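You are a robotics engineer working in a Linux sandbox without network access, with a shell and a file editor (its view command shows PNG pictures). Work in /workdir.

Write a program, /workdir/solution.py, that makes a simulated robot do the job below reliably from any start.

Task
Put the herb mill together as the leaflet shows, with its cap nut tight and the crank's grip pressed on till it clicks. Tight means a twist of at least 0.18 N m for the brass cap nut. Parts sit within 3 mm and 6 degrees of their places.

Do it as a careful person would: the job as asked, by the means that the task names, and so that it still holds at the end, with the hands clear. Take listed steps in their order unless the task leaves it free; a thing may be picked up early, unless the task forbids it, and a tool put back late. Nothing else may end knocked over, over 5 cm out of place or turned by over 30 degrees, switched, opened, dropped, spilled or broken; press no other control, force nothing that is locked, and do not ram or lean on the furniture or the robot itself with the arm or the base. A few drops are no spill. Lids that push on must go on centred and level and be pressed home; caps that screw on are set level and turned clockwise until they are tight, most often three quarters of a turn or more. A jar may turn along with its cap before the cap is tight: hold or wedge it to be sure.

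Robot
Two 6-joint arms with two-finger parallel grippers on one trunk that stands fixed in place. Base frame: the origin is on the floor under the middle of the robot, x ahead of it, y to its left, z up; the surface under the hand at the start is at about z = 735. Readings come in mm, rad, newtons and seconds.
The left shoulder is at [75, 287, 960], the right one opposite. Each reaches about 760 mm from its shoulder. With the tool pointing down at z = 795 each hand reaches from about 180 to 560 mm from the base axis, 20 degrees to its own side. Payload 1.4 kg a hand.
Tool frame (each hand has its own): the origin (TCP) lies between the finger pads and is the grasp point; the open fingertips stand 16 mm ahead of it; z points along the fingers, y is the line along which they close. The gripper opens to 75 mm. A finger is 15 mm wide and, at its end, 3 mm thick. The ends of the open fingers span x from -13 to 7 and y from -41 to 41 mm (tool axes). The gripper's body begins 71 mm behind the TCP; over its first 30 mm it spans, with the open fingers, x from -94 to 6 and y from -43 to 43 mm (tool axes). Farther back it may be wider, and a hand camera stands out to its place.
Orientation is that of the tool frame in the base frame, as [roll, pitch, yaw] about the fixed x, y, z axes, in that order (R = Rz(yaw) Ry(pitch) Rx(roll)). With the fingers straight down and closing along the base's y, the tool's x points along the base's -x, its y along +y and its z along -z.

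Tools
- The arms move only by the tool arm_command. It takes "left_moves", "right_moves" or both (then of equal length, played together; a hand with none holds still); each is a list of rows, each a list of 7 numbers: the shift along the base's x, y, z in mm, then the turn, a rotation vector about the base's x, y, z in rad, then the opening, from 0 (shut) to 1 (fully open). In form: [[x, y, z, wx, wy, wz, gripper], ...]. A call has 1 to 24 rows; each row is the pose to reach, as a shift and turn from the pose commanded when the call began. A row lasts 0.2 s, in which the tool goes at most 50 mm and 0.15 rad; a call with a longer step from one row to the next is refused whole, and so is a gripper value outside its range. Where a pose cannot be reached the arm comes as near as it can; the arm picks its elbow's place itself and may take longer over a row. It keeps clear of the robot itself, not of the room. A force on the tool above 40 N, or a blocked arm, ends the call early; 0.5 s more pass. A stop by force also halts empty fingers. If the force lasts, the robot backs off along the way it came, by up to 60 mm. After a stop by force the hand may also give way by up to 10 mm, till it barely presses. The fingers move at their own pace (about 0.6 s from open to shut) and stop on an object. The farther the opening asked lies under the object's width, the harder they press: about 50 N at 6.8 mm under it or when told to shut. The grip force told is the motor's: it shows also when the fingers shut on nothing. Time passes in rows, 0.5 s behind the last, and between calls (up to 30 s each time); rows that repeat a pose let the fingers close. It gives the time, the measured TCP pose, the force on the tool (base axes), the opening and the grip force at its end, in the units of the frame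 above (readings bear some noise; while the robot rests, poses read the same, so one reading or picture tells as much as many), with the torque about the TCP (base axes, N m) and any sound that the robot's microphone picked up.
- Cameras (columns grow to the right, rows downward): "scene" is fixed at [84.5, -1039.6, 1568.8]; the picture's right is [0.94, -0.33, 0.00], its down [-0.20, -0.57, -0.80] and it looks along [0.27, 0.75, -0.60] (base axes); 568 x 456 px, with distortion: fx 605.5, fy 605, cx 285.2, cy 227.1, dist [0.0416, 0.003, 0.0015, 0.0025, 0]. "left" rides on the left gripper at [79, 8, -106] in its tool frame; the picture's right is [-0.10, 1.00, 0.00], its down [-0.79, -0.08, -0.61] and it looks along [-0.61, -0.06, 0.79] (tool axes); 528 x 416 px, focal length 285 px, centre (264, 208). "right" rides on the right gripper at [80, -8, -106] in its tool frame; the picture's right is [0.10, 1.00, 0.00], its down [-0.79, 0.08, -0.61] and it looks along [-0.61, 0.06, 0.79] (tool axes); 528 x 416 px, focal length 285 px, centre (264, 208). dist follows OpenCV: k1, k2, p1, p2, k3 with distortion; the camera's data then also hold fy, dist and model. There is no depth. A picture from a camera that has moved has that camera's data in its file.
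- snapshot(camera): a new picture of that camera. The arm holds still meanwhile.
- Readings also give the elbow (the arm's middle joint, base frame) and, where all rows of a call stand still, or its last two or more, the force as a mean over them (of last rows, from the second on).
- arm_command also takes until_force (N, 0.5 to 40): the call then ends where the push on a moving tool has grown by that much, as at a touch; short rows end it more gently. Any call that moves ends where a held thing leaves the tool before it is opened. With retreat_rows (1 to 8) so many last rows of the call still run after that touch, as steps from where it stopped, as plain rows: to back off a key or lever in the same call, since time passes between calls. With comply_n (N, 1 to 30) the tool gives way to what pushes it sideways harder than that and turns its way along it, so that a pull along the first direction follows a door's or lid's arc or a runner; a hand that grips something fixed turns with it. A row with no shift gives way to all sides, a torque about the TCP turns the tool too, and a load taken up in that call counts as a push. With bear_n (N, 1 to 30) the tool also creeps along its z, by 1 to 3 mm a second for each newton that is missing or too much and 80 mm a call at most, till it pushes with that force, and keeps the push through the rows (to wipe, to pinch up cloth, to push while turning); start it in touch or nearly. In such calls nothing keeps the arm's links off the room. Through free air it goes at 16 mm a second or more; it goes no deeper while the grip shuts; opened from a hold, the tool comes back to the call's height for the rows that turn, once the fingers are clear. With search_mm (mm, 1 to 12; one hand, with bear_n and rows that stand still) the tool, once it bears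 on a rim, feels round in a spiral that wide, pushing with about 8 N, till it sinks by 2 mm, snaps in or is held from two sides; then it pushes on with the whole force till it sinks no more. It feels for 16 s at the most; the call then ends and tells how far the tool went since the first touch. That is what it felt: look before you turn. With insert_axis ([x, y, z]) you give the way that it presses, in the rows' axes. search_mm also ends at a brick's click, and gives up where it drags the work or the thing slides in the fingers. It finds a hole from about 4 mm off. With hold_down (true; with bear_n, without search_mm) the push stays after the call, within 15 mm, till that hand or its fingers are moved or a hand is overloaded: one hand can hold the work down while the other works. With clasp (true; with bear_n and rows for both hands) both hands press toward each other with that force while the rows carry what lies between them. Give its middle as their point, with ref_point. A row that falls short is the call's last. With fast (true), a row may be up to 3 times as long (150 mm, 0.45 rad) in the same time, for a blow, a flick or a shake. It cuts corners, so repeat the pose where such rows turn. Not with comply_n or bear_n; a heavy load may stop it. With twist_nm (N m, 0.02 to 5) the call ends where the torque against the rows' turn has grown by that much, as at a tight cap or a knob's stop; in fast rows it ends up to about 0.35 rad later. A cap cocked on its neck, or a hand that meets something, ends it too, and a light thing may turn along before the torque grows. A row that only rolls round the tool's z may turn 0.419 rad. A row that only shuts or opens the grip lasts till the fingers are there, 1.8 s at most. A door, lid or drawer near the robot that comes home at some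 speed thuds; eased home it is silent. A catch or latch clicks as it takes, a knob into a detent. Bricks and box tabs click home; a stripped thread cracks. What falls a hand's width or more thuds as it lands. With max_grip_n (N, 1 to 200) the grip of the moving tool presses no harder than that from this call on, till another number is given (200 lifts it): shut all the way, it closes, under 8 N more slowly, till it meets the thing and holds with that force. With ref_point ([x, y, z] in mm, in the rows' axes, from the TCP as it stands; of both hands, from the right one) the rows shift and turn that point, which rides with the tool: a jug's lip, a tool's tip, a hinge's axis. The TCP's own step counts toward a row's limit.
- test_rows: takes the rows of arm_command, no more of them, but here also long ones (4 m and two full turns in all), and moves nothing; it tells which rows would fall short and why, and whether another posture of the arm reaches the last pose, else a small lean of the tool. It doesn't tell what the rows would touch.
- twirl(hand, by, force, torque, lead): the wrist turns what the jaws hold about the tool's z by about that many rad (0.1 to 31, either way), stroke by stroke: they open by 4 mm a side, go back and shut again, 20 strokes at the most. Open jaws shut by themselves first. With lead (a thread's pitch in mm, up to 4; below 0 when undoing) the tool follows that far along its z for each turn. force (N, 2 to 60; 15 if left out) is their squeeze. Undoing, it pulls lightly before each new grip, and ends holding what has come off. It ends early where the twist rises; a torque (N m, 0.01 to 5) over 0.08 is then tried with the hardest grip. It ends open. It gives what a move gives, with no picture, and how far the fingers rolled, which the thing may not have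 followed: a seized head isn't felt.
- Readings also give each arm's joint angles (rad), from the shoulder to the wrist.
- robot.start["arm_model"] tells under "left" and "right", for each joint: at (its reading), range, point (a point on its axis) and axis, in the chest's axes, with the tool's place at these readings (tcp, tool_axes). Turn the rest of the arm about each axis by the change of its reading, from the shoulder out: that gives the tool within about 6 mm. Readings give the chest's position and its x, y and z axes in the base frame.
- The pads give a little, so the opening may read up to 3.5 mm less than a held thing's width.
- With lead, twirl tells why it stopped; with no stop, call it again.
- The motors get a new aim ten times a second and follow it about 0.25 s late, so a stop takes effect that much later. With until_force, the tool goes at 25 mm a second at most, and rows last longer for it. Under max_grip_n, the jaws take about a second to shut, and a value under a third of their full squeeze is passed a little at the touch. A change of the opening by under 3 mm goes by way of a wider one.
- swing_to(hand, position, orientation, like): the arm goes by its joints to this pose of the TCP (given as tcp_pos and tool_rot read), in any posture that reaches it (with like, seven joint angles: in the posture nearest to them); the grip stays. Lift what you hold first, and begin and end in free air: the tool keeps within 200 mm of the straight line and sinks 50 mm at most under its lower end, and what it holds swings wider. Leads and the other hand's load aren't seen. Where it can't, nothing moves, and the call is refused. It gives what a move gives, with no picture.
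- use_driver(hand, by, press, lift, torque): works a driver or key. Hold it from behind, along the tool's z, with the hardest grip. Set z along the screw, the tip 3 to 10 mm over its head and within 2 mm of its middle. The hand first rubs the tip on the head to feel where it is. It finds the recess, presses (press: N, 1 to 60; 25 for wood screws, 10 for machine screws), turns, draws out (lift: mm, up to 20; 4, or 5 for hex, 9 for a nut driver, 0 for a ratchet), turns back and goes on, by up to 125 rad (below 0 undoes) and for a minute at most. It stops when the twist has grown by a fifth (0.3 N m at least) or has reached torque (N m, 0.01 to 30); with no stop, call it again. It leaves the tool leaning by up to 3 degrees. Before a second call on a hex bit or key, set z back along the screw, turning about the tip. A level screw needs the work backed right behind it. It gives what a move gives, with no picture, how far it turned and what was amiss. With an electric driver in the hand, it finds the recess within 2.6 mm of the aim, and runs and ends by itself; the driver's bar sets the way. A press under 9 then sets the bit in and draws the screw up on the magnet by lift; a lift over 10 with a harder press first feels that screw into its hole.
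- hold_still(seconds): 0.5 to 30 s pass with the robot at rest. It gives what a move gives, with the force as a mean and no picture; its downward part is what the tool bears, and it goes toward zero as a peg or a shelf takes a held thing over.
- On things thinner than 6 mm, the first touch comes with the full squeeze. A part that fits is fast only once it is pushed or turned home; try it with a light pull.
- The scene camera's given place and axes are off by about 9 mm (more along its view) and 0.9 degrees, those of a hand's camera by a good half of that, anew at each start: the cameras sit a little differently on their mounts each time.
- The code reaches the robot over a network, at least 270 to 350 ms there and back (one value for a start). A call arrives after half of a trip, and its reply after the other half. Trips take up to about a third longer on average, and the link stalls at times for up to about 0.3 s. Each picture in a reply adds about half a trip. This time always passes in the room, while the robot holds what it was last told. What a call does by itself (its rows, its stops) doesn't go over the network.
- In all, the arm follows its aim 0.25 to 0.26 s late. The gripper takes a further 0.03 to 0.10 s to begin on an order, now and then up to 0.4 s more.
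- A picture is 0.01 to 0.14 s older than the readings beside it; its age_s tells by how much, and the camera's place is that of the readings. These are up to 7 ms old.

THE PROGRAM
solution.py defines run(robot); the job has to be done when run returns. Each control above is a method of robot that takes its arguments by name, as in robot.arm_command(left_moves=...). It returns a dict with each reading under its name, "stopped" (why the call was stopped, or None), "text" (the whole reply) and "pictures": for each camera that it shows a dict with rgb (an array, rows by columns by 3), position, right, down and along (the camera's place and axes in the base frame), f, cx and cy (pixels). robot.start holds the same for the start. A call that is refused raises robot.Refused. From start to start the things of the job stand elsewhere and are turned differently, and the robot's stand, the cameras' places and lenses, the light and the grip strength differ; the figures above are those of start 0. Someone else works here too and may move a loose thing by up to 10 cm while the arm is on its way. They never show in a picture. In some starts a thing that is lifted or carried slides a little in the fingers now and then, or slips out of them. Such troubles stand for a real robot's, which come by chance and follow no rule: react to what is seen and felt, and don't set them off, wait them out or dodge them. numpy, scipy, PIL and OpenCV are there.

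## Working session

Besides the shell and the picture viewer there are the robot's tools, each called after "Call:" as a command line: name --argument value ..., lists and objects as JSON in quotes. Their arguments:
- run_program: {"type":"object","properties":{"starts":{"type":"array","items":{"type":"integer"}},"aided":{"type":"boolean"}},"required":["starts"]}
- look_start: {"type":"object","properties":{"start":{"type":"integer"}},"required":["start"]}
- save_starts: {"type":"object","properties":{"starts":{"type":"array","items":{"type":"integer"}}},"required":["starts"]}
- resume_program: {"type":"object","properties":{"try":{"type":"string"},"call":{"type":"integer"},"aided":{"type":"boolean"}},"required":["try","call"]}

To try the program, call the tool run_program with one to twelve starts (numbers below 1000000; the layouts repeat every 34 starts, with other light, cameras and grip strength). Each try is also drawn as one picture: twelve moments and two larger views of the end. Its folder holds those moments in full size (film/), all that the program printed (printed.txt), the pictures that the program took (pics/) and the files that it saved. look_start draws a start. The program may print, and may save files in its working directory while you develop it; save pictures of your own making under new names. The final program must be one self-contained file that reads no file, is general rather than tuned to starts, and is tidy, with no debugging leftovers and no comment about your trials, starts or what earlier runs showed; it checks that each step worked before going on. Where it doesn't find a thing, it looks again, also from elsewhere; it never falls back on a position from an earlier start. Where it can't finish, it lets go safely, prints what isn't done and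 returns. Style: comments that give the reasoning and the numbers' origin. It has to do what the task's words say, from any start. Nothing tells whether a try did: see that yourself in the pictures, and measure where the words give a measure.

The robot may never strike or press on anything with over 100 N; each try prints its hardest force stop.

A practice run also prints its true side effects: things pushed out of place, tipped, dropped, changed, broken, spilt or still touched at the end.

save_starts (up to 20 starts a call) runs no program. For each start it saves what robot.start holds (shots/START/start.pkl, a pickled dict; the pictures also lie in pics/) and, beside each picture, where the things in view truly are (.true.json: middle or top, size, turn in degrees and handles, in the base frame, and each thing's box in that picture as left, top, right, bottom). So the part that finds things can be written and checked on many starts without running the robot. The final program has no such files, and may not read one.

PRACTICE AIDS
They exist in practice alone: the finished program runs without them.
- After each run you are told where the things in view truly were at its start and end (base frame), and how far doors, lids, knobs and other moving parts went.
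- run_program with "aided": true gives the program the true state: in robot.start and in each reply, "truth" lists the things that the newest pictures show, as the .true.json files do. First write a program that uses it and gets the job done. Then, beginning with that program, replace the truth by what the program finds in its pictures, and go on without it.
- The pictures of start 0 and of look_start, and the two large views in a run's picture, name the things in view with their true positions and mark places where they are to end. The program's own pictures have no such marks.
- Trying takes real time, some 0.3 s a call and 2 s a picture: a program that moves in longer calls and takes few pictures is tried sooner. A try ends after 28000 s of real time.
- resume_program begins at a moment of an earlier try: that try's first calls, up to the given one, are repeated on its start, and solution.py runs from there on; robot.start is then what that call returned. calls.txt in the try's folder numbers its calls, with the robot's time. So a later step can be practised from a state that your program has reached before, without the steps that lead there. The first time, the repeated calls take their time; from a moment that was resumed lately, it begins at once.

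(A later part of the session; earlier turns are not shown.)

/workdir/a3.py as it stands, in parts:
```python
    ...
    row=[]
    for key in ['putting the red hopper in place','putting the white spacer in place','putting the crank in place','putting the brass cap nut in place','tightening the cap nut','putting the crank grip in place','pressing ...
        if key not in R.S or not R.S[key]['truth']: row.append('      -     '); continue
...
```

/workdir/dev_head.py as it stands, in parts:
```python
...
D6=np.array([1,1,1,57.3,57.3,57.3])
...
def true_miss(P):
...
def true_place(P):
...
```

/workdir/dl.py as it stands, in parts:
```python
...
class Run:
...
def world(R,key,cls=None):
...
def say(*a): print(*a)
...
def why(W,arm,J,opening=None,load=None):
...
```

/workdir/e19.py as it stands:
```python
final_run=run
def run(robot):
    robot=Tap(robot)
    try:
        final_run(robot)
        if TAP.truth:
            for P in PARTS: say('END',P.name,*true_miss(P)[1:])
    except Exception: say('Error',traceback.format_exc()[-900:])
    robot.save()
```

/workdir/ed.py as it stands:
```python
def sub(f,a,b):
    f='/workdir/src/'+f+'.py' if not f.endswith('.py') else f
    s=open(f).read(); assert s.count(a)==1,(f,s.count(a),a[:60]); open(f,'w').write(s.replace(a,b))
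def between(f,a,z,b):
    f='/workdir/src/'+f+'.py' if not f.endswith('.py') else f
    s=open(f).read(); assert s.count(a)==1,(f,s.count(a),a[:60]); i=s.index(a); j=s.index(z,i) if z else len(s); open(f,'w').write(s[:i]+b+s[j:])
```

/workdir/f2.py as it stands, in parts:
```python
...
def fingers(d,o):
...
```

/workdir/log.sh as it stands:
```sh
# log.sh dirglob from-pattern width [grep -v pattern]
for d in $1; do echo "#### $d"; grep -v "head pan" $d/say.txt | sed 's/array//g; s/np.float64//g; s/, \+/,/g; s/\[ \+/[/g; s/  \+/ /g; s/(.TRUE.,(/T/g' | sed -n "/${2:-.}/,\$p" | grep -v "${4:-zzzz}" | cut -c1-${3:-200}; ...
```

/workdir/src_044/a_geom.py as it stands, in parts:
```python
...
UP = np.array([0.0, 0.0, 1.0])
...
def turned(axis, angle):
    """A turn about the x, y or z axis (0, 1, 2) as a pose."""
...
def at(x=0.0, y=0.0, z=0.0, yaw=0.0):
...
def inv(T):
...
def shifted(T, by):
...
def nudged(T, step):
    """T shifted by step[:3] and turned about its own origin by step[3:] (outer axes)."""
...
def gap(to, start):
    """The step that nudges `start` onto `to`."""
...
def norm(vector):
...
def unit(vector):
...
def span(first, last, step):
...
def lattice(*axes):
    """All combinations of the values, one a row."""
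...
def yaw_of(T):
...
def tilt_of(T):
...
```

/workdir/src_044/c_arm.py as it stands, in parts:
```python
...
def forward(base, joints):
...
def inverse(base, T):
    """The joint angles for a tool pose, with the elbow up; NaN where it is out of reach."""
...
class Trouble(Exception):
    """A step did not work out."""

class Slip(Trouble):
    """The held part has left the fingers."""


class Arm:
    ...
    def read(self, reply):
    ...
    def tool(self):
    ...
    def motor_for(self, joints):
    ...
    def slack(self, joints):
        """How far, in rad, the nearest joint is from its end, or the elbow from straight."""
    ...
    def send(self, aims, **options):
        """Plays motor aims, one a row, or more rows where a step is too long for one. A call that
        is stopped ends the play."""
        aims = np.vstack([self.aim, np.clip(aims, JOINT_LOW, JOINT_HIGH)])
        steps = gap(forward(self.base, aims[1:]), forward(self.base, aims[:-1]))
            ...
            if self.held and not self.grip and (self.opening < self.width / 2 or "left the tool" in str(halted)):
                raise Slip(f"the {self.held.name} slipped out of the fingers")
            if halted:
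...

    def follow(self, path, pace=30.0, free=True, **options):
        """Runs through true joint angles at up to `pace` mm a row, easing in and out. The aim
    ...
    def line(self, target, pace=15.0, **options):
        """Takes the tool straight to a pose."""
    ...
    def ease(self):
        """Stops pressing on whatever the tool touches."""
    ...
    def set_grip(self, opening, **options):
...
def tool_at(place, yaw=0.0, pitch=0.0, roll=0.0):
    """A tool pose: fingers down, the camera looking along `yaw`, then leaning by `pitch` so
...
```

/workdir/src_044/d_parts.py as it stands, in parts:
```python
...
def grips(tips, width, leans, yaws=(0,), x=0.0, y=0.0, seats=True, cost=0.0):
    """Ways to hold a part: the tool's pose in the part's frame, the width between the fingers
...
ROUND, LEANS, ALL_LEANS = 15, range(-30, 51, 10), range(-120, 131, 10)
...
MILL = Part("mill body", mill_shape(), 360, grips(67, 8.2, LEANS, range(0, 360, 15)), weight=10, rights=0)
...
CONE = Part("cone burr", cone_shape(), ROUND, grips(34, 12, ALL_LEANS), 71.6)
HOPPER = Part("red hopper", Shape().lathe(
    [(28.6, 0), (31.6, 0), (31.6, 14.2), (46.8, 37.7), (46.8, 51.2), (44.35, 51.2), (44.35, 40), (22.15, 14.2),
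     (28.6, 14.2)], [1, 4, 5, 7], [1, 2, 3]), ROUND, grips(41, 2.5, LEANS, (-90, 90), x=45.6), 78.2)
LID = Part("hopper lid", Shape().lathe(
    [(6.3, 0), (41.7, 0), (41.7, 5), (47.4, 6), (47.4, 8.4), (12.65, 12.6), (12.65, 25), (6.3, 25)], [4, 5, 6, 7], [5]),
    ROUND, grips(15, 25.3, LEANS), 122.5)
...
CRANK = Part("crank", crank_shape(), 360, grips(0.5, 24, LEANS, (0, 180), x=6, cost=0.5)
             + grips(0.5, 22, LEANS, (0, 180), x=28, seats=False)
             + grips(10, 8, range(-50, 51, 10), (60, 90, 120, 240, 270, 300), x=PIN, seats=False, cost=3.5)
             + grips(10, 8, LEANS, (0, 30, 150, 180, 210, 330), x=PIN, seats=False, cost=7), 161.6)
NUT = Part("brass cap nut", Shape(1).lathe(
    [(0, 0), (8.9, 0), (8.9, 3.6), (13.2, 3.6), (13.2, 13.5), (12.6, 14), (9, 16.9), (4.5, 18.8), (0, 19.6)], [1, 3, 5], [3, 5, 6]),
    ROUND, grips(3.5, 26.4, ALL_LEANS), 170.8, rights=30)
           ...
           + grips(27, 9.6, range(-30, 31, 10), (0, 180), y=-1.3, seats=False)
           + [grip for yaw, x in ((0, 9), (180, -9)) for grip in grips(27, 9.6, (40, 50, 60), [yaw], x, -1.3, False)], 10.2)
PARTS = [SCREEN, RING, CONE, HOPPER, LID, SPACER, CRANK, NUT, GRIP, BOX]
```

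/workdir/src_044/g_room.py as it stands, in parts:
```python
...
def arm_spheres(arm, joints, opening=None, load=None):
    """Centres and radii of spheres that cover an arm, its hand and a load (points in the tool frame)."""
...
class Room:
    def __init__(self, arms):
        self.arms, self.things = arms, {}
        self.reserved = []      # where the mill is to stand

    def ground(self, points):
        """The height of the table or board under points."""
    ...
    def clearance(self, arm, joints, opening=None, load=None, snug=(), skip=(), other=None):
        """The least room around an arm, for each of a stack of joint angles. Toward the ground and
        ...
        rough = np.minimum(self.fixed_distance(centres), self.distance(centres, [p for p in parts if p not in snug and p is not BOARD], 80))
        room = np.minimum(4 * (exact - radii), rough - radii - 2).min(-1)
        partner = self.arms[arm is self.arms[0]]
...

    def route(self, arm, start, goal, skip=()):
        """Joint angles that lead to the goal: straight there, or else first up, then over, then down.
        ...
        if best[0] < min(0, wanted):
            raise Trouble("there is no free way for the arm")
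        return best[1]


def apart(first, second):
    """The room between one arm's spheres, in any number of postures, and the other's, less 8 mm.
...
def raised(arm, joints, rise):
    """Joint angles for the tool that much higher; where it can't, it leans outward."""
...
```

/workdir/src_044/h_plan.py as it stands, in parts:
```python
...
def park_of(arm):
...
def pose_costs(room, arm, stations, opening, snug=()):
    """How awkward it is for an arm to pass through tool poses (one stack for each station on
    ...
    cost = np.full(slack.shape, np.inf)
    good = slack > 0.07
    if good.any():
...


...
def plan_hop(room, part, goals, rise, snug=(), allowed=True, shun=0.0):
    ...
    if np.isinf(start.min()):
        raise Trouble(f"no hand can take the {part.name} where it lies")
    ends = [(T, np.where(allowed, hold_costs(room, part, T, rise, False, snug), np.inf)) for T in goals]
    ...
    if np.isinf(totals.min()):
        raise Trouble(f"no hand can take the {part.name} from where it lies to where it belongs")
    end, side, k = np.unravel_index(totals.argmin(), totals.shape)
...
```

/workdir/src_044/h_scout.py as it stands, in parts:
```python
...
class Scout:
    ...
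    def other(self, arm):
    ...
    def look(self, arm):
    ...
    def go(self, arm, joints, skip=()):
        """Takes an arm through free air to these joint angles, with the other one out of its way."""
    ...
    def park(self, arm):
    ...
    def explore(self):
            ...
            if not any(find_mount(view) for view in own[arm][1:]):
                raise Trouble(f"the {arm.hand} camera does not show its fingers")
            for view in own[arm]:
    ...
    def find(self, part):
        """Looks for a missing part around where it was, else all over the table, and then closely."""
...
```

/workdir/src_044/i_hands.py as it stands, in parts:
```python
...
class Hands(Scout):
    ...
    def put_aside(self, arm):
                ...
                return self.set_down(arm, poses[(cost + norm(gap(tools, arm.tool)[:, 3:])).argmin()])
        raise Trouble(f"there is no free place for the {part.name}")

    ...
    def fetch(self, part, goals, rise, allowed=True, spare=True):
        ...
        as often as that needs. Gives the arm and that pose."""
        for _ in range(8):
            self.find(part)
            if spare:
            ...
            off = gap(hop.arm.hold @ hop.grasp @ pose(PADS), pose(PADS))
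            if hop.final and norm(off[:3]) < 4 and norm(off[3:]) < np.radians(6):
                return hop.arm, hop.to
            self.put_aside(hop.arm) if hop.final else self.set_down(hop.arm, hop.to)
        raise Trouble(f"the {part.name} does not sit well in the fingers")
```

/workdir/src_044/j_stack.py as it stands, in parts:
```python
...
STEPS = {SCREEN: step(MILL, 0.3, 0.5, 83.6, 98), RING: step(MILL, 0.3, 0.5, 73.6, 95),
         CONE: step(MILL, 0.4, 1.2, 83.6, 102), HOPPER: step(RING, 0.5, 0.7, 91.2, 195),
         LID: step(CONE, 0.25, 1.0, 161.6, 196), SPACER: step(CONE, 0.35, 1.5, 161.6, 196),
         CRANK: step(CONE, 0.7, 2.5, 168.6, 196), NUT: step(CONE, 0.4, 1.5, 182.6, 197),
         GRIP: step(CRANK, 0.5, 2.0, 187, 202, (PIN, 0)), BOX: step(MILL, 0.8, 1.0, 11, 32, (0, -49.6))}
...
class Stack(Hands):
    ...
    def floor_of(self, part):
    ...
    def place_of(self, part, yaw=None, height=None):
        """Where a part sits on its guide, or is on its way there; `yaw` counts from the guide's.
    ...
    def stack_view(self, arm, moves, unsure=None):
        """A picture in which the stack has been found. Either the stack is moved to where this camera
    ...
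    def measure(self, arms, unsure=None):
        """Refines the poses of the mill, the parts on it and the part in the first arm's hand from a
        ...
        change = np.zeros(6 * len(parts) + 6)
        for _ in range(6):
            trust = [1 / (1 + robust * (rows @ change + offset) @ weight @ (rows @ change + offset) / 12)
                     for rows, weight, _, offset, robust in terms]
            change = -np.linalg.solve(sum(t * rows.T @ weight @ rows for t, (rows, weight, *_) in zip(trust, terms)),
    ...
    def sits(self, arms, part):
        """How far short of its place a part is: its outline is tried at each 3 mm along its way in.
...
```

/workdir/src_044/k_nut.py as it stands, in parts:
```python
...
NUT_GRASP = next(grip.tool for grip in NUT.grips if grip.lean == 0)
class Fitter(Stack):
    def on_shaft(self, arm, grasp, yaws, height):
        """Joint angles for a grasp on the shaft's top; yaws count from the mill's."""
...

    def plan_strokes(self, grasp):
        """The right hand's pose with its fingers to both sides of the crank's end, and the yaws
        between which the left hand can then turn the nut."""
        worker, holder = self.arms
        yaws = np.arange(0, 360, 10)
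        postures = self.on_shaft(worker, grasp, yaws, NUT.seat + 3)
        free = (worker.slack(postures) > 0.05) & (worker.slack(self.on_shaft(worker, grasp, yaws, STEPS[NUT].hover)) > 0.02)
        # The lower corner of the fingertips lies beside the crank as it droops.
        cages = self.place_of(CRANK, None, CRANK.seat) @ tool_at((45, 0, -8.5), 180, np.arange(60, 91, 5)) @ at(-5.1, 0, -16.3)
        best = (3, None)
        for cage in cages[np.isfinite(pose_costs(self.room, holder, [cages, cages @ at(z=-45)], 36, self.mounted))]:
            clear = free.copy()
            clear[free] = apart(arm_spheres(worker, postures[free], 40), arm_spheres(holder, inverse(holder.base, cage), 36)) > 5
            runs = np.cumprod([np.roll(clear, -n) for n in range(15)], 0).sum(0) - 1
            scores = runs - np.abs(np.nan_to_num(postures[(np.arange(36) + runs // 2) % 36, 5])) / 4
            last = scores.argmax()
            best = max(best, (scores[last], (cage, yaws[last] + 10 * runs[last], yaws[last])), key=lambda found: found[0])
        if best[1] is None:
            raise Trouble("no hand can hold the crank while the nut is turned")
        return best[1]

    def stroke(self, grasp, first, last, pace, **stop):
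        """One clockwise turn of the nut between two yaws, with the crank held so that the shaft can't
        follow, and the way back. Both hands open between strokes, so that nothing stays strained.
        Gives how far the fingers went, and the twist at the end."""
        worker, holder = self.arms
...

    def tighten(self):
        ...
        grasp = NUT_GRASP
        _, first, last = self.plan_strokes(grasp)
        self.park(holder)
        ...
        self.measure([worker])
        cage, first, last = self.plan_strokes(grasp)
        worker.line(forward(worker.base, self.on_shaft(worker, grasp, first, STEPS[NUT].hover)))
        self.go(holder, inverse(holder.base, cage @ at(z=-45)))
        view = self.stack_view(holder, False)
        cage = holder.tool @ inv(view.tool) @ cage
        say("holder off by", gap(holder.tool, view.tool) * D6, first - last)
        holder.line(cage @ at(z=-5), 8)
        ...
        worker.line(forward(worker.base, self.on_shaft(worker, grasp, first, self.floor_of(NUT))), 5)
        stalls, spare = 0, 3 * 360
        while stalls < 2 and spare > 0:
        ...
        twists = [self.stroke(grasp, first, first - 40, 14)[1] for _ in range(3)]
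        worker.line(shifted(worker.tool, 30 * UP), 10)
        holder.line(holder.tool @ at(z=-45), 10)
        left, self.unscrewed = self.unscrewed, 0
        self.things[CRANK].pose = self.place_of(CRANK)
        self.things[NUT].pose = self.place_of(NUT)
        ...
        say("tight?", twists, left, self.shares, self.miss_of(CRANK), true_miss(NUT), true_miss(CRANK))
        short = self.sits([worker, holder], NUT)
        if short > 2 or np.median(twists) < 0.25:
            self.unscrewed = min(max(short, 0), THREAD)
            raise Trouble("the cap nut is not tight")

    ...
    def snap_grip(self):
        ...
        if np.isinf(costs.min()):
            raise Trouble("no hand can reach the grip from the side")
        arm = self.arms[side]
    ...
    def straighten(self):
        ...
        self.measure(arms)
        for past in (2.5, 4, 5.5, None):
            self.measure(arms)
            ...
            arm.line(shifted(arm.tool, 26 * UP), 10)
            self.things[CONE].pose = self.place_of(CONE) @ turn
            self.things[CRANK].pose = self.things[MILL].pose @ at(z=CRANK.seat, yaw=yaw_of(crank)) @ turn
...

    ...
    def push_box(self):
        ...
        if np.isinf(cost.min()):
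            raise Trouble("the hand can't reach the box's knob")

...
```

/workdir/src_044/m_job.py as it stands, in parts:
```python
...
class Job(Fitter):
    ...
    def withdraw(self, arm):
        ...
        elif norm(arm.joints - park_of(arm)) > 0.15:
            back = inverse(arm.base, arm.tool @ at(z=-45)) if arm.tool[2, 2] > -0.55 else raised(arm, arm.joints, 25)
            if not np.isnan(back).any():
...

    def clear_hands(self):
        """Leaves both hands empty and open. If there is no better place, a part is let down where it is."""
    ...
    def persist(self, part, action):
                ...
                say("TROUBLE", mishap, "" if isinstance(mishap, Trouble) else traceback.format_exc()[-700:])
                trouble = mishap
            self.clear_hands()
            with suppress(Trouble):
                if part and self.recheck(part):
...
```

```bash
cd /workdir; export OPENBLAS_NUM_THREADS=1; cat > p1.py <<'EOF'
from ed import *
# B: more holds on the box
sub('d_parts','''for grip in grips(27, 9.6, (40, 50, 60), [yaw], x, -1.3, False)], 10.2)''',
'''for grip in grips(27, 9.6, (40, 50, 60), [yaw], x, -1.3, False)]
           + [grip for x in (-25.6, 25.6) for grip in grips(24, 3.5, LEANS, (-90, 90), x, 32, False, 4)]
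           + grips(24, 3.5, LEANS, (0, 180), 0, 80.4, False, 5), 10.2)''')
# margins that shrink when no plan is found
sub('c_arm','''class Slip(Trouble):
    """The held part has left the fingers."""
''','''class NoWay(Trouble):
    """No plan was found within the usual margins."""
''')
sub('c_arm','raise Slip(f"the','raise Trouble(f"the')
sub('g_room','''        self.reserved = []      # where the mill is to stand
''','''        self.reserved = []      # where the mill is to stand
        self.daring = 0.0       # mm of the spheres' margin that are given up, where there is no other way
''')
sub('g_room','rough - radii - 2).min(-1)','rough - radii - 2 + self.daring).min(-1)')
sub('g_room','raise Trouble("there is no free way','raise NoWay("there is no free way')
sub('h_plan','good = slack > 0.07','good = slack > 0.07 - room.daring / 100')
sub('h_plan','raise Trouble(f"no hand can take the {part.name} where','raise NoWay(f"no hand can take the {part.name} where')
sub('h_plan','raise Trouble(f"no hand can take the {part.name} from','raise NoWay(f"no hand can take the {part.name} from')
sub('i_hands','raise Trouble(f"there is no free place','raise NoWay(f"there is no free place')
sub('k_nut','raise Trouble("no hand can hold','raise NoWay("no hand can hold')
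sub('k_nut','raise Trouble("no hand can reach the grip','raise NoWay("no hand can reach the grip')
sub('k_nut','''raise Trouble("the hand can't reach the box''','''raise NoWay("the hand can't reach the box''')
sub('m_job','''        for _ in range(6):
            try:
                return action()''','''        self.room.daring = 0.0
        for _ in range(6):
            try:
                return action()''')
sub('m_job','''                trouble = mishap
''','''                trouble = mishap
            self.room.daring = min(5.0, self.room.daring + 2.5 * isinstance(trouble, NoWay))
''')
# D: a hold that is always a little off is accepted in the end
sub('i_hands','''        for _ in range(8):
            self.find(part)''','''        leeway = 4      # mm by which the part may sit off in the fingers; it grows with each hold given up
        for _ in range(8):
            self.find(part)''')
sub('i_hands','''norm(off[:3]) < 4 and norm(off[3:]) < np.radians(6):
                return hop.arm, hop.to
''','''norm(off[:3]) < leeway and norm(off[3:]) < np.radians(leeway + 2):
                return hop.arm, hop.to
            leeway += 2 * hop.final
''')
# A: shorter run-up for the cage
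between('k_nut','    def plan_strokes','    def stroke','''    def plan_strokes(self, grasp):
        """The right hand's pose with its fingers to both sides of the crank's end, how far behind that
        it can wait, and the yaws between which the left hand can then turn the nut."""
        worker, holder = self.arms
        yaws = np.arange(0, 360, 10)
        postures = self.on_shaft(worker, grasp, yaws, NUT.seat + 3)
        free = (worker.slack(postures) > 0.05) & (worker.slack(self.on_shaft(worker, grasp, yaws, STEPS[NUT].hover)) > 0.02)
        best = (3, None)
        # 45 mm back the fingers are clear of the crank, but the hand may be too near the stand.
        for pitch, back in lattice(range(60, 91, 5), (45, 25, 10)):
            # The lower corner of the fingertips lies beside the crank as it droops.
            cage = self.place_of(CRANK, None, CRANK.seat) @ tool_at((45, 0, -8.5), 180, pitch) @ at(-5.1, 0, -16.3)
            if np.isinf(pose_costs(self.room, holder, [cage[None], cage[None] @ at(z=-back)], 36, self.mounted)[0]):
                continue
            clear = free.copy()
            clear[free] = apart(arm_spheres(worker, postures[free], 40), arm_spheres(holder, inverse(holder.base, cage), 36)) > 5
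            runs = np.cumprod([np.roll(clear, -n) for n in range(15)], 0).sum(0) - 1
            scores = runs - np.abs(np.nan_to_num(postures[(np.arange(36) + runs // 2) % 36, 5])) / 4 + back / 45 - 1
            last = scores.argmax()
            best = max(best, (scores[last], (cage, back, yaws[last] + 10 * runs[last], yaws[last])), key=lambda found: found[0])
        if best[1] is None:
            raise NoWay("no hand can hold the crank while the nut is turned")
        return best[1]

''')
sub('k_nut','_, first, last = self.plan_strokes(grasp)','_, _, first, last = self.plan_strokes(grasp)')
sub('k_nut','cage, first, last = self.plan_strokes(grasp)','cage, back, first, last = self.plan_strokes(grasp)')
sub('k_nut','self.go(holder, inverse(holder.base, cage @ at(z=-45)))','self.go(holder, inverse(holder.base, cage @ at(z=-back)))')
sub('k_nut','holder.line(holder.tool @ at(z=-45), 10)','holder.line(holder.tool @ at(z=-back), 10)')
sub('k_nut','* D6, first - last)','* D6, first - last, back)')
EOF
python3 p1.py; grep -n "Slip" src/*.py; cat > a1.py <<'EOF'
exec(open('dl.py').read())
for d in sorted(glob.glob('runs/044_start*')):
    R=Run(d)
    if 'tightening the cap nut' not in R.S: continue
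    W=world(R,'tightening the cap nut',Job); worker,holder=W.arms
    for a in W.arms: a.motor=a.motor_for(park_of(a))
    cage,back,first,last=W.plan_strokes(NUT_GRASP)
    worker.motor=worker.motor_for(W.on_shaft(worker,NUT_GRASP,first,STEPS[NUT].hover)); worker.grip=40/75; worker.opening=40; holder.grip=36/75; holder.opening=36
    J=inverse(holder.base,cage@at(z=-back))
    try:
        k=W.room.route(holder,holder.joints,J); path=np.vstack([span(a,b,0.04) for a,b in zip([holder.joints]+list(k),k)]); r=W.room.clearance(holder,path).min()
        k2=W.room.route(holder,J,holder.joints)
    except Trouble as e: r=str(e)
    print(d,back,first-last,round(180-tilt_of(cage)),r)
EOF
python3 a1.py | cut -c1-200
```

```text
runs/044_start36 45.0 140 85 13.939444535908173
runs/044_start38 25.0 140 85 there is no free way for the arm
runs/044_start40 45.0 140 84 13.560461399302888
runs/044_start42 45.0 140 85 6.190114339165632
runs/044_start47 45.0 140 84 13.854002441685111
runs/044_start52 45.0 140 84 12.905737113952636
runs/044_start54 45.0 140 85 13.07578582642111
runs/044_start62 45.0 140 85 9.08079351308561
runs/044_start65 25.0 140 85 7.013983277907885
runs/044_start66 25.0 140 81 3.4241388961098664
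```

```bash
cd /workdir; export OPENBLAS_NUM_THREADS=1; cat > a1.py <<'EOF'
exec(open('dl.py').read())
for d in ('runs/044_start38','runs/044_start66','runs/044_start65'):
    R=Run(d)
    W=world(R,'tightening the cap nut',Job); worker,holder=W.arms
    for a in W.arms: a.motor=a.motor_for(park_of(a))
    cage,back,first,last=W.plan_strokes(NUT_GRASP)
    worker.motor=worker.motor_for(W.on_shaft(worker,NUT_GRASP,first,STEPS[NUT].hover)); worker.grip=40/75; worker.opening=40; holder.grip=36/75; holder.opening=36
    for back in (25,35,45):
      J=inverse(holder.base,cage@at(z=-back))
      print(d,back)
      for rise in (0,20,40,60,80,120):
        j=raised(holder,J,rise)
        c,r=arm_spheres(holder,j)
        print('  ',rise,round(180-tilt_of(forward(holder.base,j))),round(float(W.room.clearance(holder,j)),1),why(W,holder,j),round(float(apart((c,r),arm_spheres(worker,worker.joints))),1),end=';')
      print()
EOF
python3 a1.py | cut -c1-400
```

```text
runs/044_start38 25
   0 85 6.8 {} 50.9;   20 85 11.5 {} 34.8;   40 85 16.5 {} 21.1;   60 85 11.4 {} 11.4;   80 85 4.3 {} 4.3;   120 85 -22.0 {} -22.0;
runs/044_start38 35
   0 85 6.7 {} 55.6;   20 85 6.7 {} 40.7;   40 85 8.4 {} 28.4;   60 85 18.0 {} 20.1;   80 85 11.1 {} 11.1;   120 85 -13.7 {} -13.7;
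runs/044_start38 45
   0 85 -2.0 {'fixed': 0.0} 61.0;   20 85 -2.0 {'fixed': 0.0} 47.3;   40 85 0.5 {'fixed': 2.5} 36.2;   60 85 12.3 {} 29.1;   80 85 18.9 {} 18.9;   120 85 -6.6 {} -6.6;
runs/044_start66 25
   0 81 7.2 {} 42.7;   20 81 12.9 {} 26.3;   40 81 12.4 {} 12.4;   60 81 3.1 {} 3.1;   80 81 -1.3 {} -1.3;   120 81 -21.2 {} -21.2;
runs/044_start66 35
   0 81 7.7 {} 46.8;   20 81 8.1 {} 31.7;   40 81 15.2 {} 19.5;   60 81 12.1 {} 12.1;   80 81 7.8 {} 7.8;   120 81 -15.2 {} -15.2;
runs/044_start66 45
   0 81 0.3 {'fixed': 2.3} 51.7;   20 81 1.1 {'fixed': 3.1} 38.0;   40 81 10.2 {} 27.3;   60 81 21.3 {} 21.3;   80 81 15.3 {} 15.3;   120 81 -8.1 {} -8.1;
runs/044_start65 25
   0 85 7.1 {} 53.0;   20 85 12.9 {} 37.1;   40 85 23.5 {} 23.5;   60 85 13.7 {} 13.7;   80 85 7.8 {} 7.8;   120 85 -16.3 {} -16.3;
runs/044_start65 35
   0 85 8.9 {} 58.0;   20 85 14.4 {} 43.3;   40 85 26.0 {} 31.0;   60 85 22.7 {} 22.7;   80 85 15.7 {} 15.7;   120 85 -9.9 {} -9.9;
runs/044_start65 45
   0 85 14.0 {} 63.7;   20 85 19.8 {} 50.1;   40 85 26.0 {} 39.1;   60 85 26.0 {} 31.9;   80 85 23.1 {} 23.1;   120 85 -2.5 {} -2.5;
```

```bash
cd /workdir; export OPENBLAS_NUM_THREADS=1; cat > p2.py <<'EOF'
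from ed import *
sub('k_nut','lattice(range(60, 91, 5), (45, 25, 10))','lattice(range(60, 91, 5), (45, 25))')
sub('k_nut','cage[None] @ at(z=-back)], 36, self.mounted)','cage[None] @ at(z=-back)], (36, 56), self.mounted)')
between('k_nut','        _, _, first, last = self.plan_strokes(grasp)','        stalls, spare','''        self.park(worker)
        cage, back, _, _ = self.plan_strokes(grasp)
        worker.grip, holder.grip = 40 / 75, 56 / 75
        self.go(holder, inverse(holder.base, cage @ at(z=-back)))
        self.stack_view(holder, True)
        cage, back, first, last = self.plan_strokes(grasp)
        say("holder off by", gap(holder.tool, cage @ at(z=-back)) * D6, first - last, back)
        holder.grip = 36 / 75
        holder.line(cage @ at(z=-5), 8)
        holder.line(cage, 4)
        self.go(worker, self.on_shaft(worker, grasp, first, STEPS[NUT].hover))
        self.measure([worker])
        worker.line(forward(worker.base, self.on_shaft(worker, grasp, first, self.floor_of(NUT) + 16)), 5)
        worker.line(forward(worker.base, self.on_shaft(worker, grasp, first, self.floor_of(NUT))), 5)
''')
sub('k_nut','''        worker.line(shifted(worker.tool, 30 * UP), 10)
        holder.line(holder.tool @ at(z=-back), 10)
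''','''        worker.line(shifted(worker.tool, 30 * UP), 10)
        holder.grip = 56 / 75
        holder.line(holder.tool @ at(z=-back), 10)
''')
EOF
python3 p2.py; cat > a1.py <<'EOF'
exec(open('dl.py').read())
def rt(W,arm,J):
    try:
        k=W.room.route(arm,arm.joints,J); path=np.vstack([span(a,b,0.04) for a,b in zip([arm.joints]+list(k),k)]); o=W.other(arm)
        r=round(W.room.clearance(arm,path).min()),round(apart(arm_spheres(arm,path),arm_spheres(o,o.joints)).min())
    except Trouble as e: r=str(e)
    arm.motor=arm.motor_for(J); return r
for d in sorted(glob.glob('runs/044_start*')):
    R=Run(d)
    if 'tightening the cap nut' not in R.S: continue
    W=world(R,'tightening the cap nut',Job); worker,holder=W.arms
    o=[rt(W,worker,park_of(worker))]
    cage,back,first,last=W.plan_strokes(NUT_GRASP)
    worker.grip=40/75; worker.opening=40; holder.grip=56/75; holder.opening=56
    o.append(rt(W,holder,inverse(holder.base,cage@at(z=-back)))); holder.motor=holder.motor_for(inverse(holder.base,cage))
    o.append(rt(W,worker,W.on_shaft(worker,NUT_GRASP,first,STEPS[NUT].hover)))
    holder.motor=holder.motor_for(inverse(holder.base,cage@at(z=-back)))
    o.append(rt(W,worker,park_of(worker))); o.append(rt(W,holder,park_of(holder)))
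    print(d,back,first-last,round(180-tilt_of(cage)),o)
EOF
python3 a1.py | cut -c1-200
```

```text
runs/044_start36 45.0 140 85 [(26, 74), (20, 105), (9, 44), (9, 66), (15, 193)]
runs/044_start38 25.0 140 85 [(22, 82), (15, 77), (9, 43), (9, 52), (15, 137)]
runs/044_start40 45.0 140 84 [(9, 272), (20, 152), (11, 43), (11, 70), (20, 151)]
runs/044_start42 45.0 140 85 [(26, 54), (6, 64), (9, 44), (9, 64), (6, 127)]
runs/044_start47 45.0 140 84 [(13, 63), (20, 175), (10, 44), (10, 64), (16, 177)]
runs/044_start52 45.0 140 84 [(26, 66), (20, 129), (9, 43), (9, 63), (20, 137)]
runs/044_start54 45.0 140 85 [(12, 259), (16, 199), (10, 40), (10, 68), (16, 199)]
runs/044_start62 45.0 140 85 [(26, 33), (17, 54), (9, 44), (9, 65), (20, 110)]
runs/044_start65 25.0 140 85 [(25, 66), (16, 119), (10, 45), (10, 55), (16, 191)]
runs/044_start66 25.0 140 81 [(23, 52), (15, 96), (10, 38), (10, 44), (15, 177)]
```

```bash
cd /workdir; export OPENBLAS_NUM_THREADS=1; cat > p3.py <<'EOF'
from ed import *
sub('k_nut','''        short = self.sits([worker, holder], NUT)
''','''        short = self.sits([worker, holder], NUT)
        self.park(worker)
''')
between('m_job','''            back = inverse(arm.base, arm.tool @ at(z=-45)) if''','    def clear_hands','''            ways = [inverse(arm.base, arm.tool @ at(z=-back)) for back in (45, 25)] if arm.tool[2, 2] > -0.55 else [raised(arm, arm.joints, 25)]
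            ways = [way for way in ways if not np.isnan(way).any()]
            if ways:
                arm.follow(next((way for way in ways if self.room.clearance(arm, way) > 0), ways[-1]), 8, free=False)

''')
between('k_nut','        for past in (2.5, 4, 5.5, None):','            self.things[CONE].pose = self.place_of(CONE) @ turn','''        for past in (3, 6, 9, None):
            self.measure(arms)
            crank = inv(self.things[MILL].pose) @ self.things[CRANK].pose
            say("straight?", crank[:2, 3], yaw_of(crank), self.shares, true_miss(NUT), true_miss(CRANK))
            if not past or (past > 3 and norm(crank[:2, 3]) < 1.5 and abs(yaw_of(crank)) < 1.8):
                return
            arm.line(forward(arm.base, self.on_shaft(arm, NUT_GRASP, yaw, NUT.seat)), 5)
            arm.set_grip(0, max_grip_n=200)
            before = arm.tool
            self.look(arm); say("  shut", arm.force, true_miss(NUT), true_miss(LID), true_miss(HOPPER))        # dev
            if 23 < arm.opening < 29:
                way, length = -past * unit(crank[:3, 3] * [1, 1, 0] + [2, 0, 0]), NUT.seat - CONE.seat
                shaft = nudged(at(z=CONE.seat), np.r_[0, 0, 0, np.cross(UP, way) / length])
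                arm.line(self.things[MILL].pose @ shaft @ at(z=length, yaw=yaw - yaw_of(crank)) @ NUT_GRASP, 2, free=False)
            turn = turned(2, np.degrees(gap(arm.tool, before)[5]))
            self.look(arm); say("  held", gap(inv(self.things[MILL].pose) @ arm.tool, inv(self.things[MILL].pose) @ before) * D6, arm.force, true_miss(NUT), true_miss(LID), true_miss(HOPPER), true_place(MILL))        # dev
            arm.set_grip(56)
            self.look(arm); say("  open", true_miss(NUT), true_miss(LID), true_miss(HOPPER), true_place(MILL))        # dev
            arm.ease()
            arm.line(shifted(arm.tool, 26 * UP), 10)
''')
EOF
python3 p3.py; python3 mk.py e19.py; cat src/a_geom.py | sed -n 1,117p | grep -n -A8 "def nudged\|def gap"; time Q=1 python3 fake.py 4 6 2>&1 | tail -8 | cut -c1-200
```

```text
64:def nudged(T, step):
65-    """T shifted by step[:3] and turned about its own origin by step[3:] (outer axes)."""
66-    return pose(T[..., :3, 3] + step[..., :3], rodrigues(step[..., 3:]) @ T[..., :3, :3])
67-
68-
69:def gap(to, start):
70-    """The step that nudges `start` onto `to`."""
71-    turn = to[..., :3, :3] @ np.swapaxes(start[..., :3, :3], -1, -2)
72-    return np.concatenate([to[..., :3, 3] - start[..., :3, 3], rotvec(turn.reshape(-1, 3, 3)).reshape(turn.shape[:-1])], -1)
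73-
74-
75-def norm(vector):
76-    return np.sqrt(np.einsum("...i,...i", vector, vector))
77-
The herb mill is put together.
## 4 calls 702 robot s 1160 cpu 40
[4 1/1] station [390. 120. 744.] -150 ['ring burr']
The herb mill is put together.
## 6 calls 718 robot s 1182 cpu 49
[4 0/42] station [400. 150. 744.] -135 ['ring burr', 'red hopper']
real	1m30.631s
user	1m30.353s
sys	0m0.248s
```

```bash
cd /workdir; ls runs | tail -3; grep -c "NoWay" solution.py; grep -n '"  held"' solution.py | cut -c1-80
```

```text
044_start62
044_start65
044_start66
9
2402:            self.look(arm); say("  held", gap(inv(self.things[MILL].pose) @
```

Call:
run_program --starts '[38,40,47,60]' --aided true

```text
start 38: the program ran to its end; ended at 2121 s after 959 calls; force stops 0; side effects: none; picture: runs/045_start38/film.png
truly, at the start (base frame, mm): mill body middle [433.0, -20.0, 786.0], turned -92.0 degrees; brass screen middle [565.0, 12.0, 751.0], turned -102.0 degrees; ring burr middle [337.0, 145.0, 759.0], turned 169.0 degrees; cone burr middle [464.0, 336.0, 799.0], turned -45.0 degrees; red hopper middle [532.0, 175.0, 769.0], turned -54.0 degrees; hopper lid middle [629.0, -345.0, 754.0], turned -7.0 degrees; white spacer middle [647.0, 184.0, 742.0], turned -69.0 degrees; crank middle [391.0, -393.0, 757.0], turned -46.0 degrees; catch box middle [327.0, -220.0, 763.0], turned -168.0 degrees; brass cap nut middle [638.0, -96.0, 745.0], turned -126.0 degrees; crank grip middle [328.0, -83.0, 762.0], turned -168.0 degrees; mill work board middle [461.0, -34.0, 745.0], turned -90.0 degrees
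truly, at the end (base frame, mm): mill body middle [397.0, 113.0, 786.0], turned -145.0 degrees; ring burr middle [397.0, 112.0, 820.0], turned -146.0 degrees; red hopper middle [397.0, 112.0, 848.0], turned -17.0 degrees; hopper lid middle [397.0, 111.0, 879.0], turned 12.0 degrees; white spacer middle [396.0, 111.0, 899.0], turned -35.0 degrees; crank middle [368.0, 92.0, 919.0], turned -145.0 degrees; catch box middle [383.0, 130.0, 773.0], turned -145.0 degrees; brass cap nut middle [395.0, 110.0, 925.0], turned -133.0 degrees; crank grip middle [339.0, 71.0, 931.0], turned -99.0 degrees
truly, parts that move: door lever turns from 0 (shut) to 40 (open) degrees: -0 at the start, -0 to -0 on the way, -0 at the end
The herb mill is put together.

start 40: the program ran to its end; ended at 2004 s after 911 calls; force stops 0; side effects: none; picture: runs/045_start40/film.png
truly, at the start (base frame, mm): mill body middle [509.0, 9.0, 784.0], turned -72.0 degrees; brass screen middle [300.0, -129.0, 751.0], turned -49.0 degrees; ring burr middle [407.0, 162.0, 759.0], turned 70.0 degrees; cone burr middle [263.0, 318.0, 799.0], turned -105.0 degrees; red hopper middle [448.0, 282.0, 769.0], turned -155.0 degrees; hopper lid middle [469.0, -147.0, 756.0], turned 79.0 degrees; crank middle [329.0, -342.0, 757.0], turned -16.0 degrees; catch box middle [232.0, 0.0, 763.0], turned -60.0 degrees; brass cap nut middle [383.0, -3.0, 754.0], turned -167.0 degrees; crank grip middle [462.0, -307.0, 762.0], turned -163.0 degrees; mill work board middle [358.0, 15.0, 745.0], turned -92.0 degrees
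truly, at the end (base frame, mm): mill body middle [406.0, 158.0, 786.0], turned -135.0 degrees; ring burr middle [405.0, 158.0, 820.0], turned 44.0 degrees; red hopper middle [405.0, 157.0, 848.0], turned -57.0 degrees; hopper lid middle [404.0, 157.0, 879.0], turned 66.0 degrees; white spacer middle [404.0, 156.0, 899.0], turned -144.0 degrees; crank middle [381.0, 131.0, 919.0], turned -134.0 degrees; catch box middle [390.0, 173.0, 773.0], turned -135.0 degrees; brass cap nut middle [403.0, 155.0, 925.0], turned -44.0 degrees; crank grip middle [356.0, 106.0, 930.0], turned 76.0 degrees; mill work board middle [359.0, 15.0, 745.0], turned -92.0 degrees; door lever middle [-61.0, 672.0, 1021.0], turned to -0.0 degrees (shut 0.0, open 40.0)
truly, parts that move: door lever turns from 0 (shut) to 40 (open) degrees: -0 at the start, -0 to -0 on the way, -0 at the end
The herb mill is put together.

start 47: the program ran to its end; ended at 2342 s after 1032 calls; force stops 0; side effects: none; picture: runs/045_start47/film.png
truly, at the start (base frame, mm): mill body middle [628.0, -119.0, 784.0], turned 28.0 degrees; brass screen middle [464.0, 238.0, 751.0], turned -175.0 degrees; ring burr middle [457.0, 354.0, 759.0], turned 70.0 degrees; cone burr middle [363.0, 344.0, 799.0], turned 106.0 degrees; red hopper middle [619.0, 297.0, 768.0], turned -103.0 degrees; hopper lid middle [362.0, -43.0, 756.0], turned 25.0 degrees; white spacer middle [314.0, 79.0, 751.0], turned 141.0 degrees; crank middle [570.0, -287.0, 757.0], turned -103.0 degrees; catch box middle [378.0, -194.0, 763.0], turned -100.0 degrees; brass cap nut middle [464.0, -67.0, 754.0], turned -70.0 degrees; crank grip middle [650.0, -308.0, 753.0], turned -139.0 degrees; mill work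 board middle [461.0, -34.0, 745.0], turned -90.0 degrees
truly, at the end (base frame, mm): mill body middle [398.0, 157.0, 786.0], turned -134.0 degrees; ring burr middle [398.0, 157.0, 820.0], turned 45.0 degrees; red hopper middle [397.0, 157.0, 848.0], turned -136.0 degrees; hopper lid middle [397.0, 156.0, 879.0], turned 10.0 degrees; white spacer middle [397.0, 156.0, 899.0], turned 99.0 degrees; crank middle [373.0, 132.0, 919.0], turned -135.0 degrees; catch box middle [383.0, 173.0, 773.0], turned -134.0 degrees; brass cap nut middle [396.0, 155.0, 925.0], turned -120.0 degrees; crank grip middle [348.0, 107.0, 931.0], turned -48.0 degrees
truly, parts that move: door lever turns from 0 (shut) to 40 (open) degrees: -0 at the start, -0 to -0 on the way, -0 at the end
The herb mill is put together.

start 60: the program ran to its end; ended at 2395 s after 1057 calls; force stops 0; side effects: none; picture: runs/045_start60/film.png
truly, at the start (base frame, mm): mill body middle [315.0, -78.0, 786.0], turned -178.0 degrees; brass screen middle [240.0, 76.0, 751.0], turned 2.0 degrees; ring burr middle [406.0, 193.0, 759.0], turned 113.0 degrees; cone burr middle [190.0, -25.0, 799.0], turned 0.0 degrees; red hopper middle [268.0, 325.0, 768.0], turned -72.0 degrees; hopper lid middle [484.0, 43.0, 754.0], turned -60.0 degrees; white spacer middle [316.0, 174.0, 751.0], turned 115.0 degrees; crank middle [200.0, -353.0, 761.0], turned -69.0 degrees; catch box middle [324.0, -449.0, 763.0], turned -169.0 degrees; brass cap nut middle [281.0, -329.0, 754.0], turned -28.0 degrees; crank grip middle [419.0, -167.0, 762.0], turned -145.0 degrees; mill work board middle [313.0, -87.0, 745.0], turned -91.0 degrees
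truly, at the end (base frame, mm): mill body middle [389.0, 184.0, 786.0], turned -150.0 degrees; ring burr middle [389.0, 184.0, 820.0], turned -149.0 degrees; red hopper middle [388.0, 184.0, 848.0], turned -133.0 degrees; hopper lid middle [388.0, 183.0, 879.0], turned -128.0 degrees; white spacer middle [387.0, 183.0, 899.0], turned 177.0 degrees; crank middle [357.0, 166.0, 919.0], turned -150.0 degrees; catch box middle [377.0, 204.0, 773.0], turned -148.0 degrees; brass cap nut middle [386.0, 182.0, 925.0], turned 176.0 degrees; crank grip middle [327.0, 149.0, 930.0], turned -36.0 degrees; mill work board middle [313.0, -87.0, 745.0], turned -91.0 degrees
The herb mill is put together.
```

```bash
cd /workdir; for d in runs/045_start*; do sh log.sh $d 'STEP setting the crank' 230 'crept' | sed '/STEP putting the catch/,$d' | sed "s/{.*}//"; done | head -70
```

```text
#### runs/045_start38
[824 2305/217] STEP setting the crank straight
[831 2321/224] straight? [2.9 -0.2] -8.28  T[2.2,-0.3,0.2]),4.0,2) T[34.6,-4.7,0.5]),-8.0,2)
[834 2325/224] shut [-3.2 0.9 0.3] T[2.2,-0.3,0.2]),4.0,2) T[0.8,-0.6,-0.2]),155.0,0) T[0.,0.,-0.]),126.0,0)
[837 2342/224] held [-4.7 0.2 0.4 -0.2 -2.1 7.5] [-4.4 0. -1.6] T[-2.2,0.3,0.2]),11.0,1) T[-0.8,0.6,-0.2]),156.0,0) T[0.,0.,-0.]),126.0,0) ('TRUE',[396.0,113.0,786.0],-145.0,0)
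[839 2345/224] open T[2.2,-0.3,0.2]),11.0,1) T[1.4,0.2,-0.2]),156.0,0) T[0.,0.,-0.]),126.0,0) ('TRUE',[396.0,113.0,786.0],-145.0,0)
[843 2352/227] straight? [1.8 -0.3] -0.55  T[2.2,-0.3,0.2]),11.0,1) T[35.2,-0.3,0.5]),0.0,1)
[846 2358/228] shut [0.4 -0.5 0.2] T[2.2,-0.3,0.2]),11.0,1) T[1.4,0.2,-0.2]),156.0,0) T[0.,0.,-0.]),126.0,0)
[848 2369/228] held [-6.8 1.1 -0.9 -0.6 -3.4 0.6] [-6.5 1.9 0.7] T[-4.4,0.7,0.2]),12.0,2) T[-2.2,0.3,0.8]),156.0,1) T[-0.8,0.6,1. ]),126.0,1) ('TRUE',[396.0,113.0,786.0],-145.0,0)
[850 2372/228] open T[2.2,-0.3,0.2]),12.0,2) T[1.4,0.2,-0.2]),155.0,0) T[0.,0.,-0.]),126.0,0) ('TRUE',[396.0,113.0,786.0],-145.0,0)
[854 2380/231] straight? [1.4 -0.7] -0.32  T[2.2,-0.3,0.2]),12.0,2) T[35.2,-0.3,0.5]),0.0,2)
[857 2384/231] shut [4.4 -2.7 1.8] T[2.2,-0.3,0.2]),12.0,1) T[1.4,0.2,-0.2]),155.0,0) T[0.,0.,-0.]),126.0,0)
[859 2394/231] held [-9.8 1.7 -0.6 -1.5 -5.5 0.4] [-6.3 1.9 0.1] T[-7.5,1.6,0.2]),12.0,4) T[-4.4,0.7,0.8]),155.0,2) T[-2.2,0.3,1. ]),126.0,2) ('TRUE',[396.0,113.0,786.0],-145.0,0)
[861 2397/231] open T[2.2,-0.3,0.2]),12.0,1) T[1.4,0.2,-0.2]),154.0,0) T[0.,0.,-0.]),126.0,0) ('TRUE',[396.0,113.0,786.0],-145.0,0)
[865 2404/234] straight? [1.2 -0.3] 0.04  T[2.2,-0.3,0.2]),12.0,1) T[35.8,0.6,0.5]),0.0,1)
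#### runs/045_start40
[787 2309/209] STEP setting the crank straight
[794 2326/216] straight? [3.9 -0.1] -3.87  T[2.8,-0. ,0.2]),86.0,2) T[36.1,-2.1,0.5]),-4.0,2)
[797 2331/216] shut [4.7 -2.5 0.5] T[2.8,-0. ,0.2]),86.0,2) T[1.4,-0. ,-0.2]),-159.0,0) T[0.7,0.7,-0. ]),78.0,0)
[799 2344/216] held [-4.6 -0.2 -0.6 -0.3 -2.2 3.6] [-4.9 0.1 -1. ] T[-1.4,0. ,0.2]),90.0,0) T[-1.4,0. ,-0.2]),-159.0,0) T[0.,0.,-0.]),78.0,0) ('TRUE',[405.0,158.0,786.0],-135.0,0)
[801 2348/216] open T[2.1,0.7,0.2]),90.0,2) T[0.7,0.7,-0.2]),-159.0,0) T[0.,0.,-0.]),78.0,0) ('TRUE',[405.0,158.0,786.0],-135.0,0)
[805 2355/220] straight? [1.9 -0.4] 0.21  T[2.1,0.7,0.2]),90.0,2) T[34.6,0.7,0.5]),0.0,2)
[808 2360/220] shut [3.5 -0.3 0.3] T[1.4,-0. ,0.2]),91.0,1) T[0.7,0.7,-0.2]),-159.0,0) T[0.,0.,-0.]),78.0,0)
[810 2370/220] held [-6.7 0.3 -0.2 -0.7 -3.6 -0.1] [-6.1 0.9 -0.3] T[-4.9,0.7,0.2]),91.0,2) T[-2.1,0.7,0.8]),-159.0,1) T[-1.4,0. ,1. ]),78.0,1) ('TRUE',[405.0,158.0,786.0],-135.0,0)
[812 2375/220] open T[2.8,-0. ,0.2]),91.0,2) T[1.4,-0. ,-0.2]),-159.0,0) T[0.7,0.7,-0. ]),78.0,0) ('TRUE',[405.0,158.0,786.0],-135.0,0)
[816 2383/223] straight? [1.5 0. ] 0.96  T[2.8,-0. ,0.2]),91.0,2) T[35.4,1.4,0.5]),1.0,2)
#### runs/045_start47
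[913 2561/246] STEP setting the crank straight
[920 2577/252] straight? [3. -0.2] 7.41  T[4.2,-0.1,0.2]),22.0,2) T[36.8,3.6,0.5]),7.0,2)
[923 2582/252] shut [3.3 -1. 2. ] T[4.2,-0.1,0.2]),22.0,2) T[2.1,-0.7,-0.2]),145.0,0) T[1.4,-0. ,-0. ]),-1.0,0)
[926 2599/253] held [-4. 0.3 -0.1 0. -2.4 -6.8] [-3.9 0.6 -1. ] T[0. ,0. ,0.2]),16.0,0) T[0.7,0.7,-0.2]),145.0,0) T[1.4,-0. ,-0. ]),-1.0,0) ('TRUE',[398.0,158.0,786.0],-134.0,0)
[928 2602/253] open T[3.5,0.6,0.2]),16.0,2) T[2.1,0.7,-0.2]),145.0,0) T[1.4,-0. ,-0. ]),-1.0,0) ('TRUE',[398.0,158.0,786.0],-134.0,0)
[932 2609/256] straight? [2.8 0.2] 1.26  T[3.5,0.6,0.2]),16.0,2) T[36.8,0.8,0.5]),1.0,2)
[935 2619/256] shut [2.4 -1. 2.2] T[5. ,0.6,0.2]),16.0,3) T[2.1,0.7,0.8]),145.0,0) T[2.1,0.7,1. ]),-1.0,0)
[937 2629/256] held [-7.7 -1.2 0.2 0.4 -4.2 -1.4] [-5.8 0.6 -0.2] T[-2.8,0. ,0.2]),14.0,2) T[-0.7,0.7,0.8]),145.0,1) T[0.,0.,1.]),-1.0,1) ('TRUE',[398.0,158.0,786.0],-134.0,0)
[939 2633/256] open T[2.8,-0. ,0.2]),14.0,1) T[1.4,-0. ,-0.2]),145.0,0) T[0.7,0.7,-0. ]),-1.0,0) ('TRUE',[398.0,158.0,786.0],-134.0,0)
[943 2640/259] straight? [2.2 0.3] -0.01  T[2.8,-0. ,0.2]),14.0,1) T[36.1,0.1,0.5]),0.0,1)
[946 2645/259] shut [3.2 -1.5 1.2] T[4.2,-0.1,0.2]),14.0,2) T[2.8,-0. ,-0.2]),145.0,0) T[1.4,-0. ,-0. ]),-1.0,0)
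[948 2655/259] held [-9.7 -0.7 0.2 0.1 -5.5 -0.5] [-4.1 -0.8 0.2] T[-5.7,0.1,0.2]),14.0,3) T[-2.8,0. ,0.8]),144.0,1) T[-1.4,0. ,1. ]),-2.0,1) ('TRUE',[398.0,158.0,786.0],-134.0,0)
[950 2658/259] open T[2.8,-0. ,0.2]),14.0,2) T[1.4,-0. ,-0.2]),144.0,0) T[1.4,-0. ,-0. ]),-2.0,0) ('TRUE',[398.0,158.0,786.0],-134.0,0)
[954 2664/263] straight? [2.2 0.1] -0.86  T[2.8,-0. ,0.2]),14.0,2) T[36.1,0.1,0.5]),-1.0,2)
#### runs/045_start60
[938 2623/324] STEP setting the crank straight
[945 2639/330] straight? [2.3 -0.3] -6.09  T[3.1,-0.6,0.2]),-41.0,2) T[36.1,-3.5,0.5]),-6.0,2)
[948 2643/330] shut [4.8 -0.9 1.5] T[4.5,-0.3,0.2]),-40.0,3) T[2.2,-0.1,0.8]),21.0,0) T[1.4,0.4,1. ]),16.0,0)
[951 2656/330] held [-4.8 -0.2 -1. -0.3 -2.3 5.8] [-3.2 1.8 0.6] T[0. ,0. ,0.2]),-34.0,1) T[0.9,-0.5,-0.2]),21.0,0) T[1.4,0.4,-0. ]),17.0,0) ('TRUE',[389.0,184.0,786.0],-150.0,0)
[953 2659/330] open T[2.2,-0.1,0.2]),-34.0,1) T[0.9,-0.5,-0.2]),21.0,0) T[1.4,0.4,-0. ]),17.0,0) ('TRUE',[389.0,184.0,786.0],-150.0,0)
[957 2665/333] straight? [1.7 -0.3] -0.31  T[2.2,-0.1,0.2]),-34.0,1) T[35.3,-0.8,0.5]),0.0,1)
[960 2670/333] shut [3. -0.2 0.1] T[2.2,-0.1,0.2]),-35.0,1) T[0.9,-0.5,-0.2]),21.0,0) T[1.4,0.4,-0. ]),17.0,0)
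[962 2679/333] held [-7.4 2.3 -0.3 -0.8 -4.3 0.3] [-4.5 1.1 -0.3] T[-4.8,1.6,0.2]),-34.0,3) T[-2.2,0.1,0.8]),22.0,1) T[-0.9,0.5,1. ]),17.0,1) ('TRUE',[389.0,184.0,786.0],-150.0,0)
[964 2683/333] open T[3.6,0.2,0.2]),-35.0,2) T[2.2,-0.1,-0.2]),22.0,0) T[0.9,-0.5,-0. ]),17.0,0) ('TRUE',[389.0,184.0,786.0],-150.0,0)
[968 2689/337] straight? [2.5 0.8] -0.84  T[3.6,0.2,0.2]),-35.0,2) T[36.7,-0.4,0.5]),-1.0,2)
[971 2694/337] shut [3. -0.4 -0.6] T[3.1,-0.6,0.2]),-35.0,2) T[2.2,-0.1,-0.2]),22.0,0) T[0.9,-0.5,-0. ]),17.0,0)
[973 2705/337] held [-9.8 -1.3 -0. 0.5 -5.1 0.5] [-4.9 -0.3 -0.2] T[-5.5,-1.5,0.2]),-34.0,3) T[-2.7,-0.7,0.8]),22.0,2) T[-1.4,-0.4,1. ]),17.0,2) ('TRUE',[389.0,184.0,786.0],-150.0,0)
[975 2708/337] open T[3.1,-0.6,0.2]),-34.0,2) T[1.4,0.4,-0.2]),22.0,0) T[0.9,-0.5,-0. ]),17.0,0) ('TRUE',[389.0,184.0,786.0],-150.0,0)
[979 2714/339] straight? [1.9 -0.3] -0.11  T[3.1,-0.6,0.2]),-34.0,2) T[35.8,0.1,0.5]),0.0,2)
```

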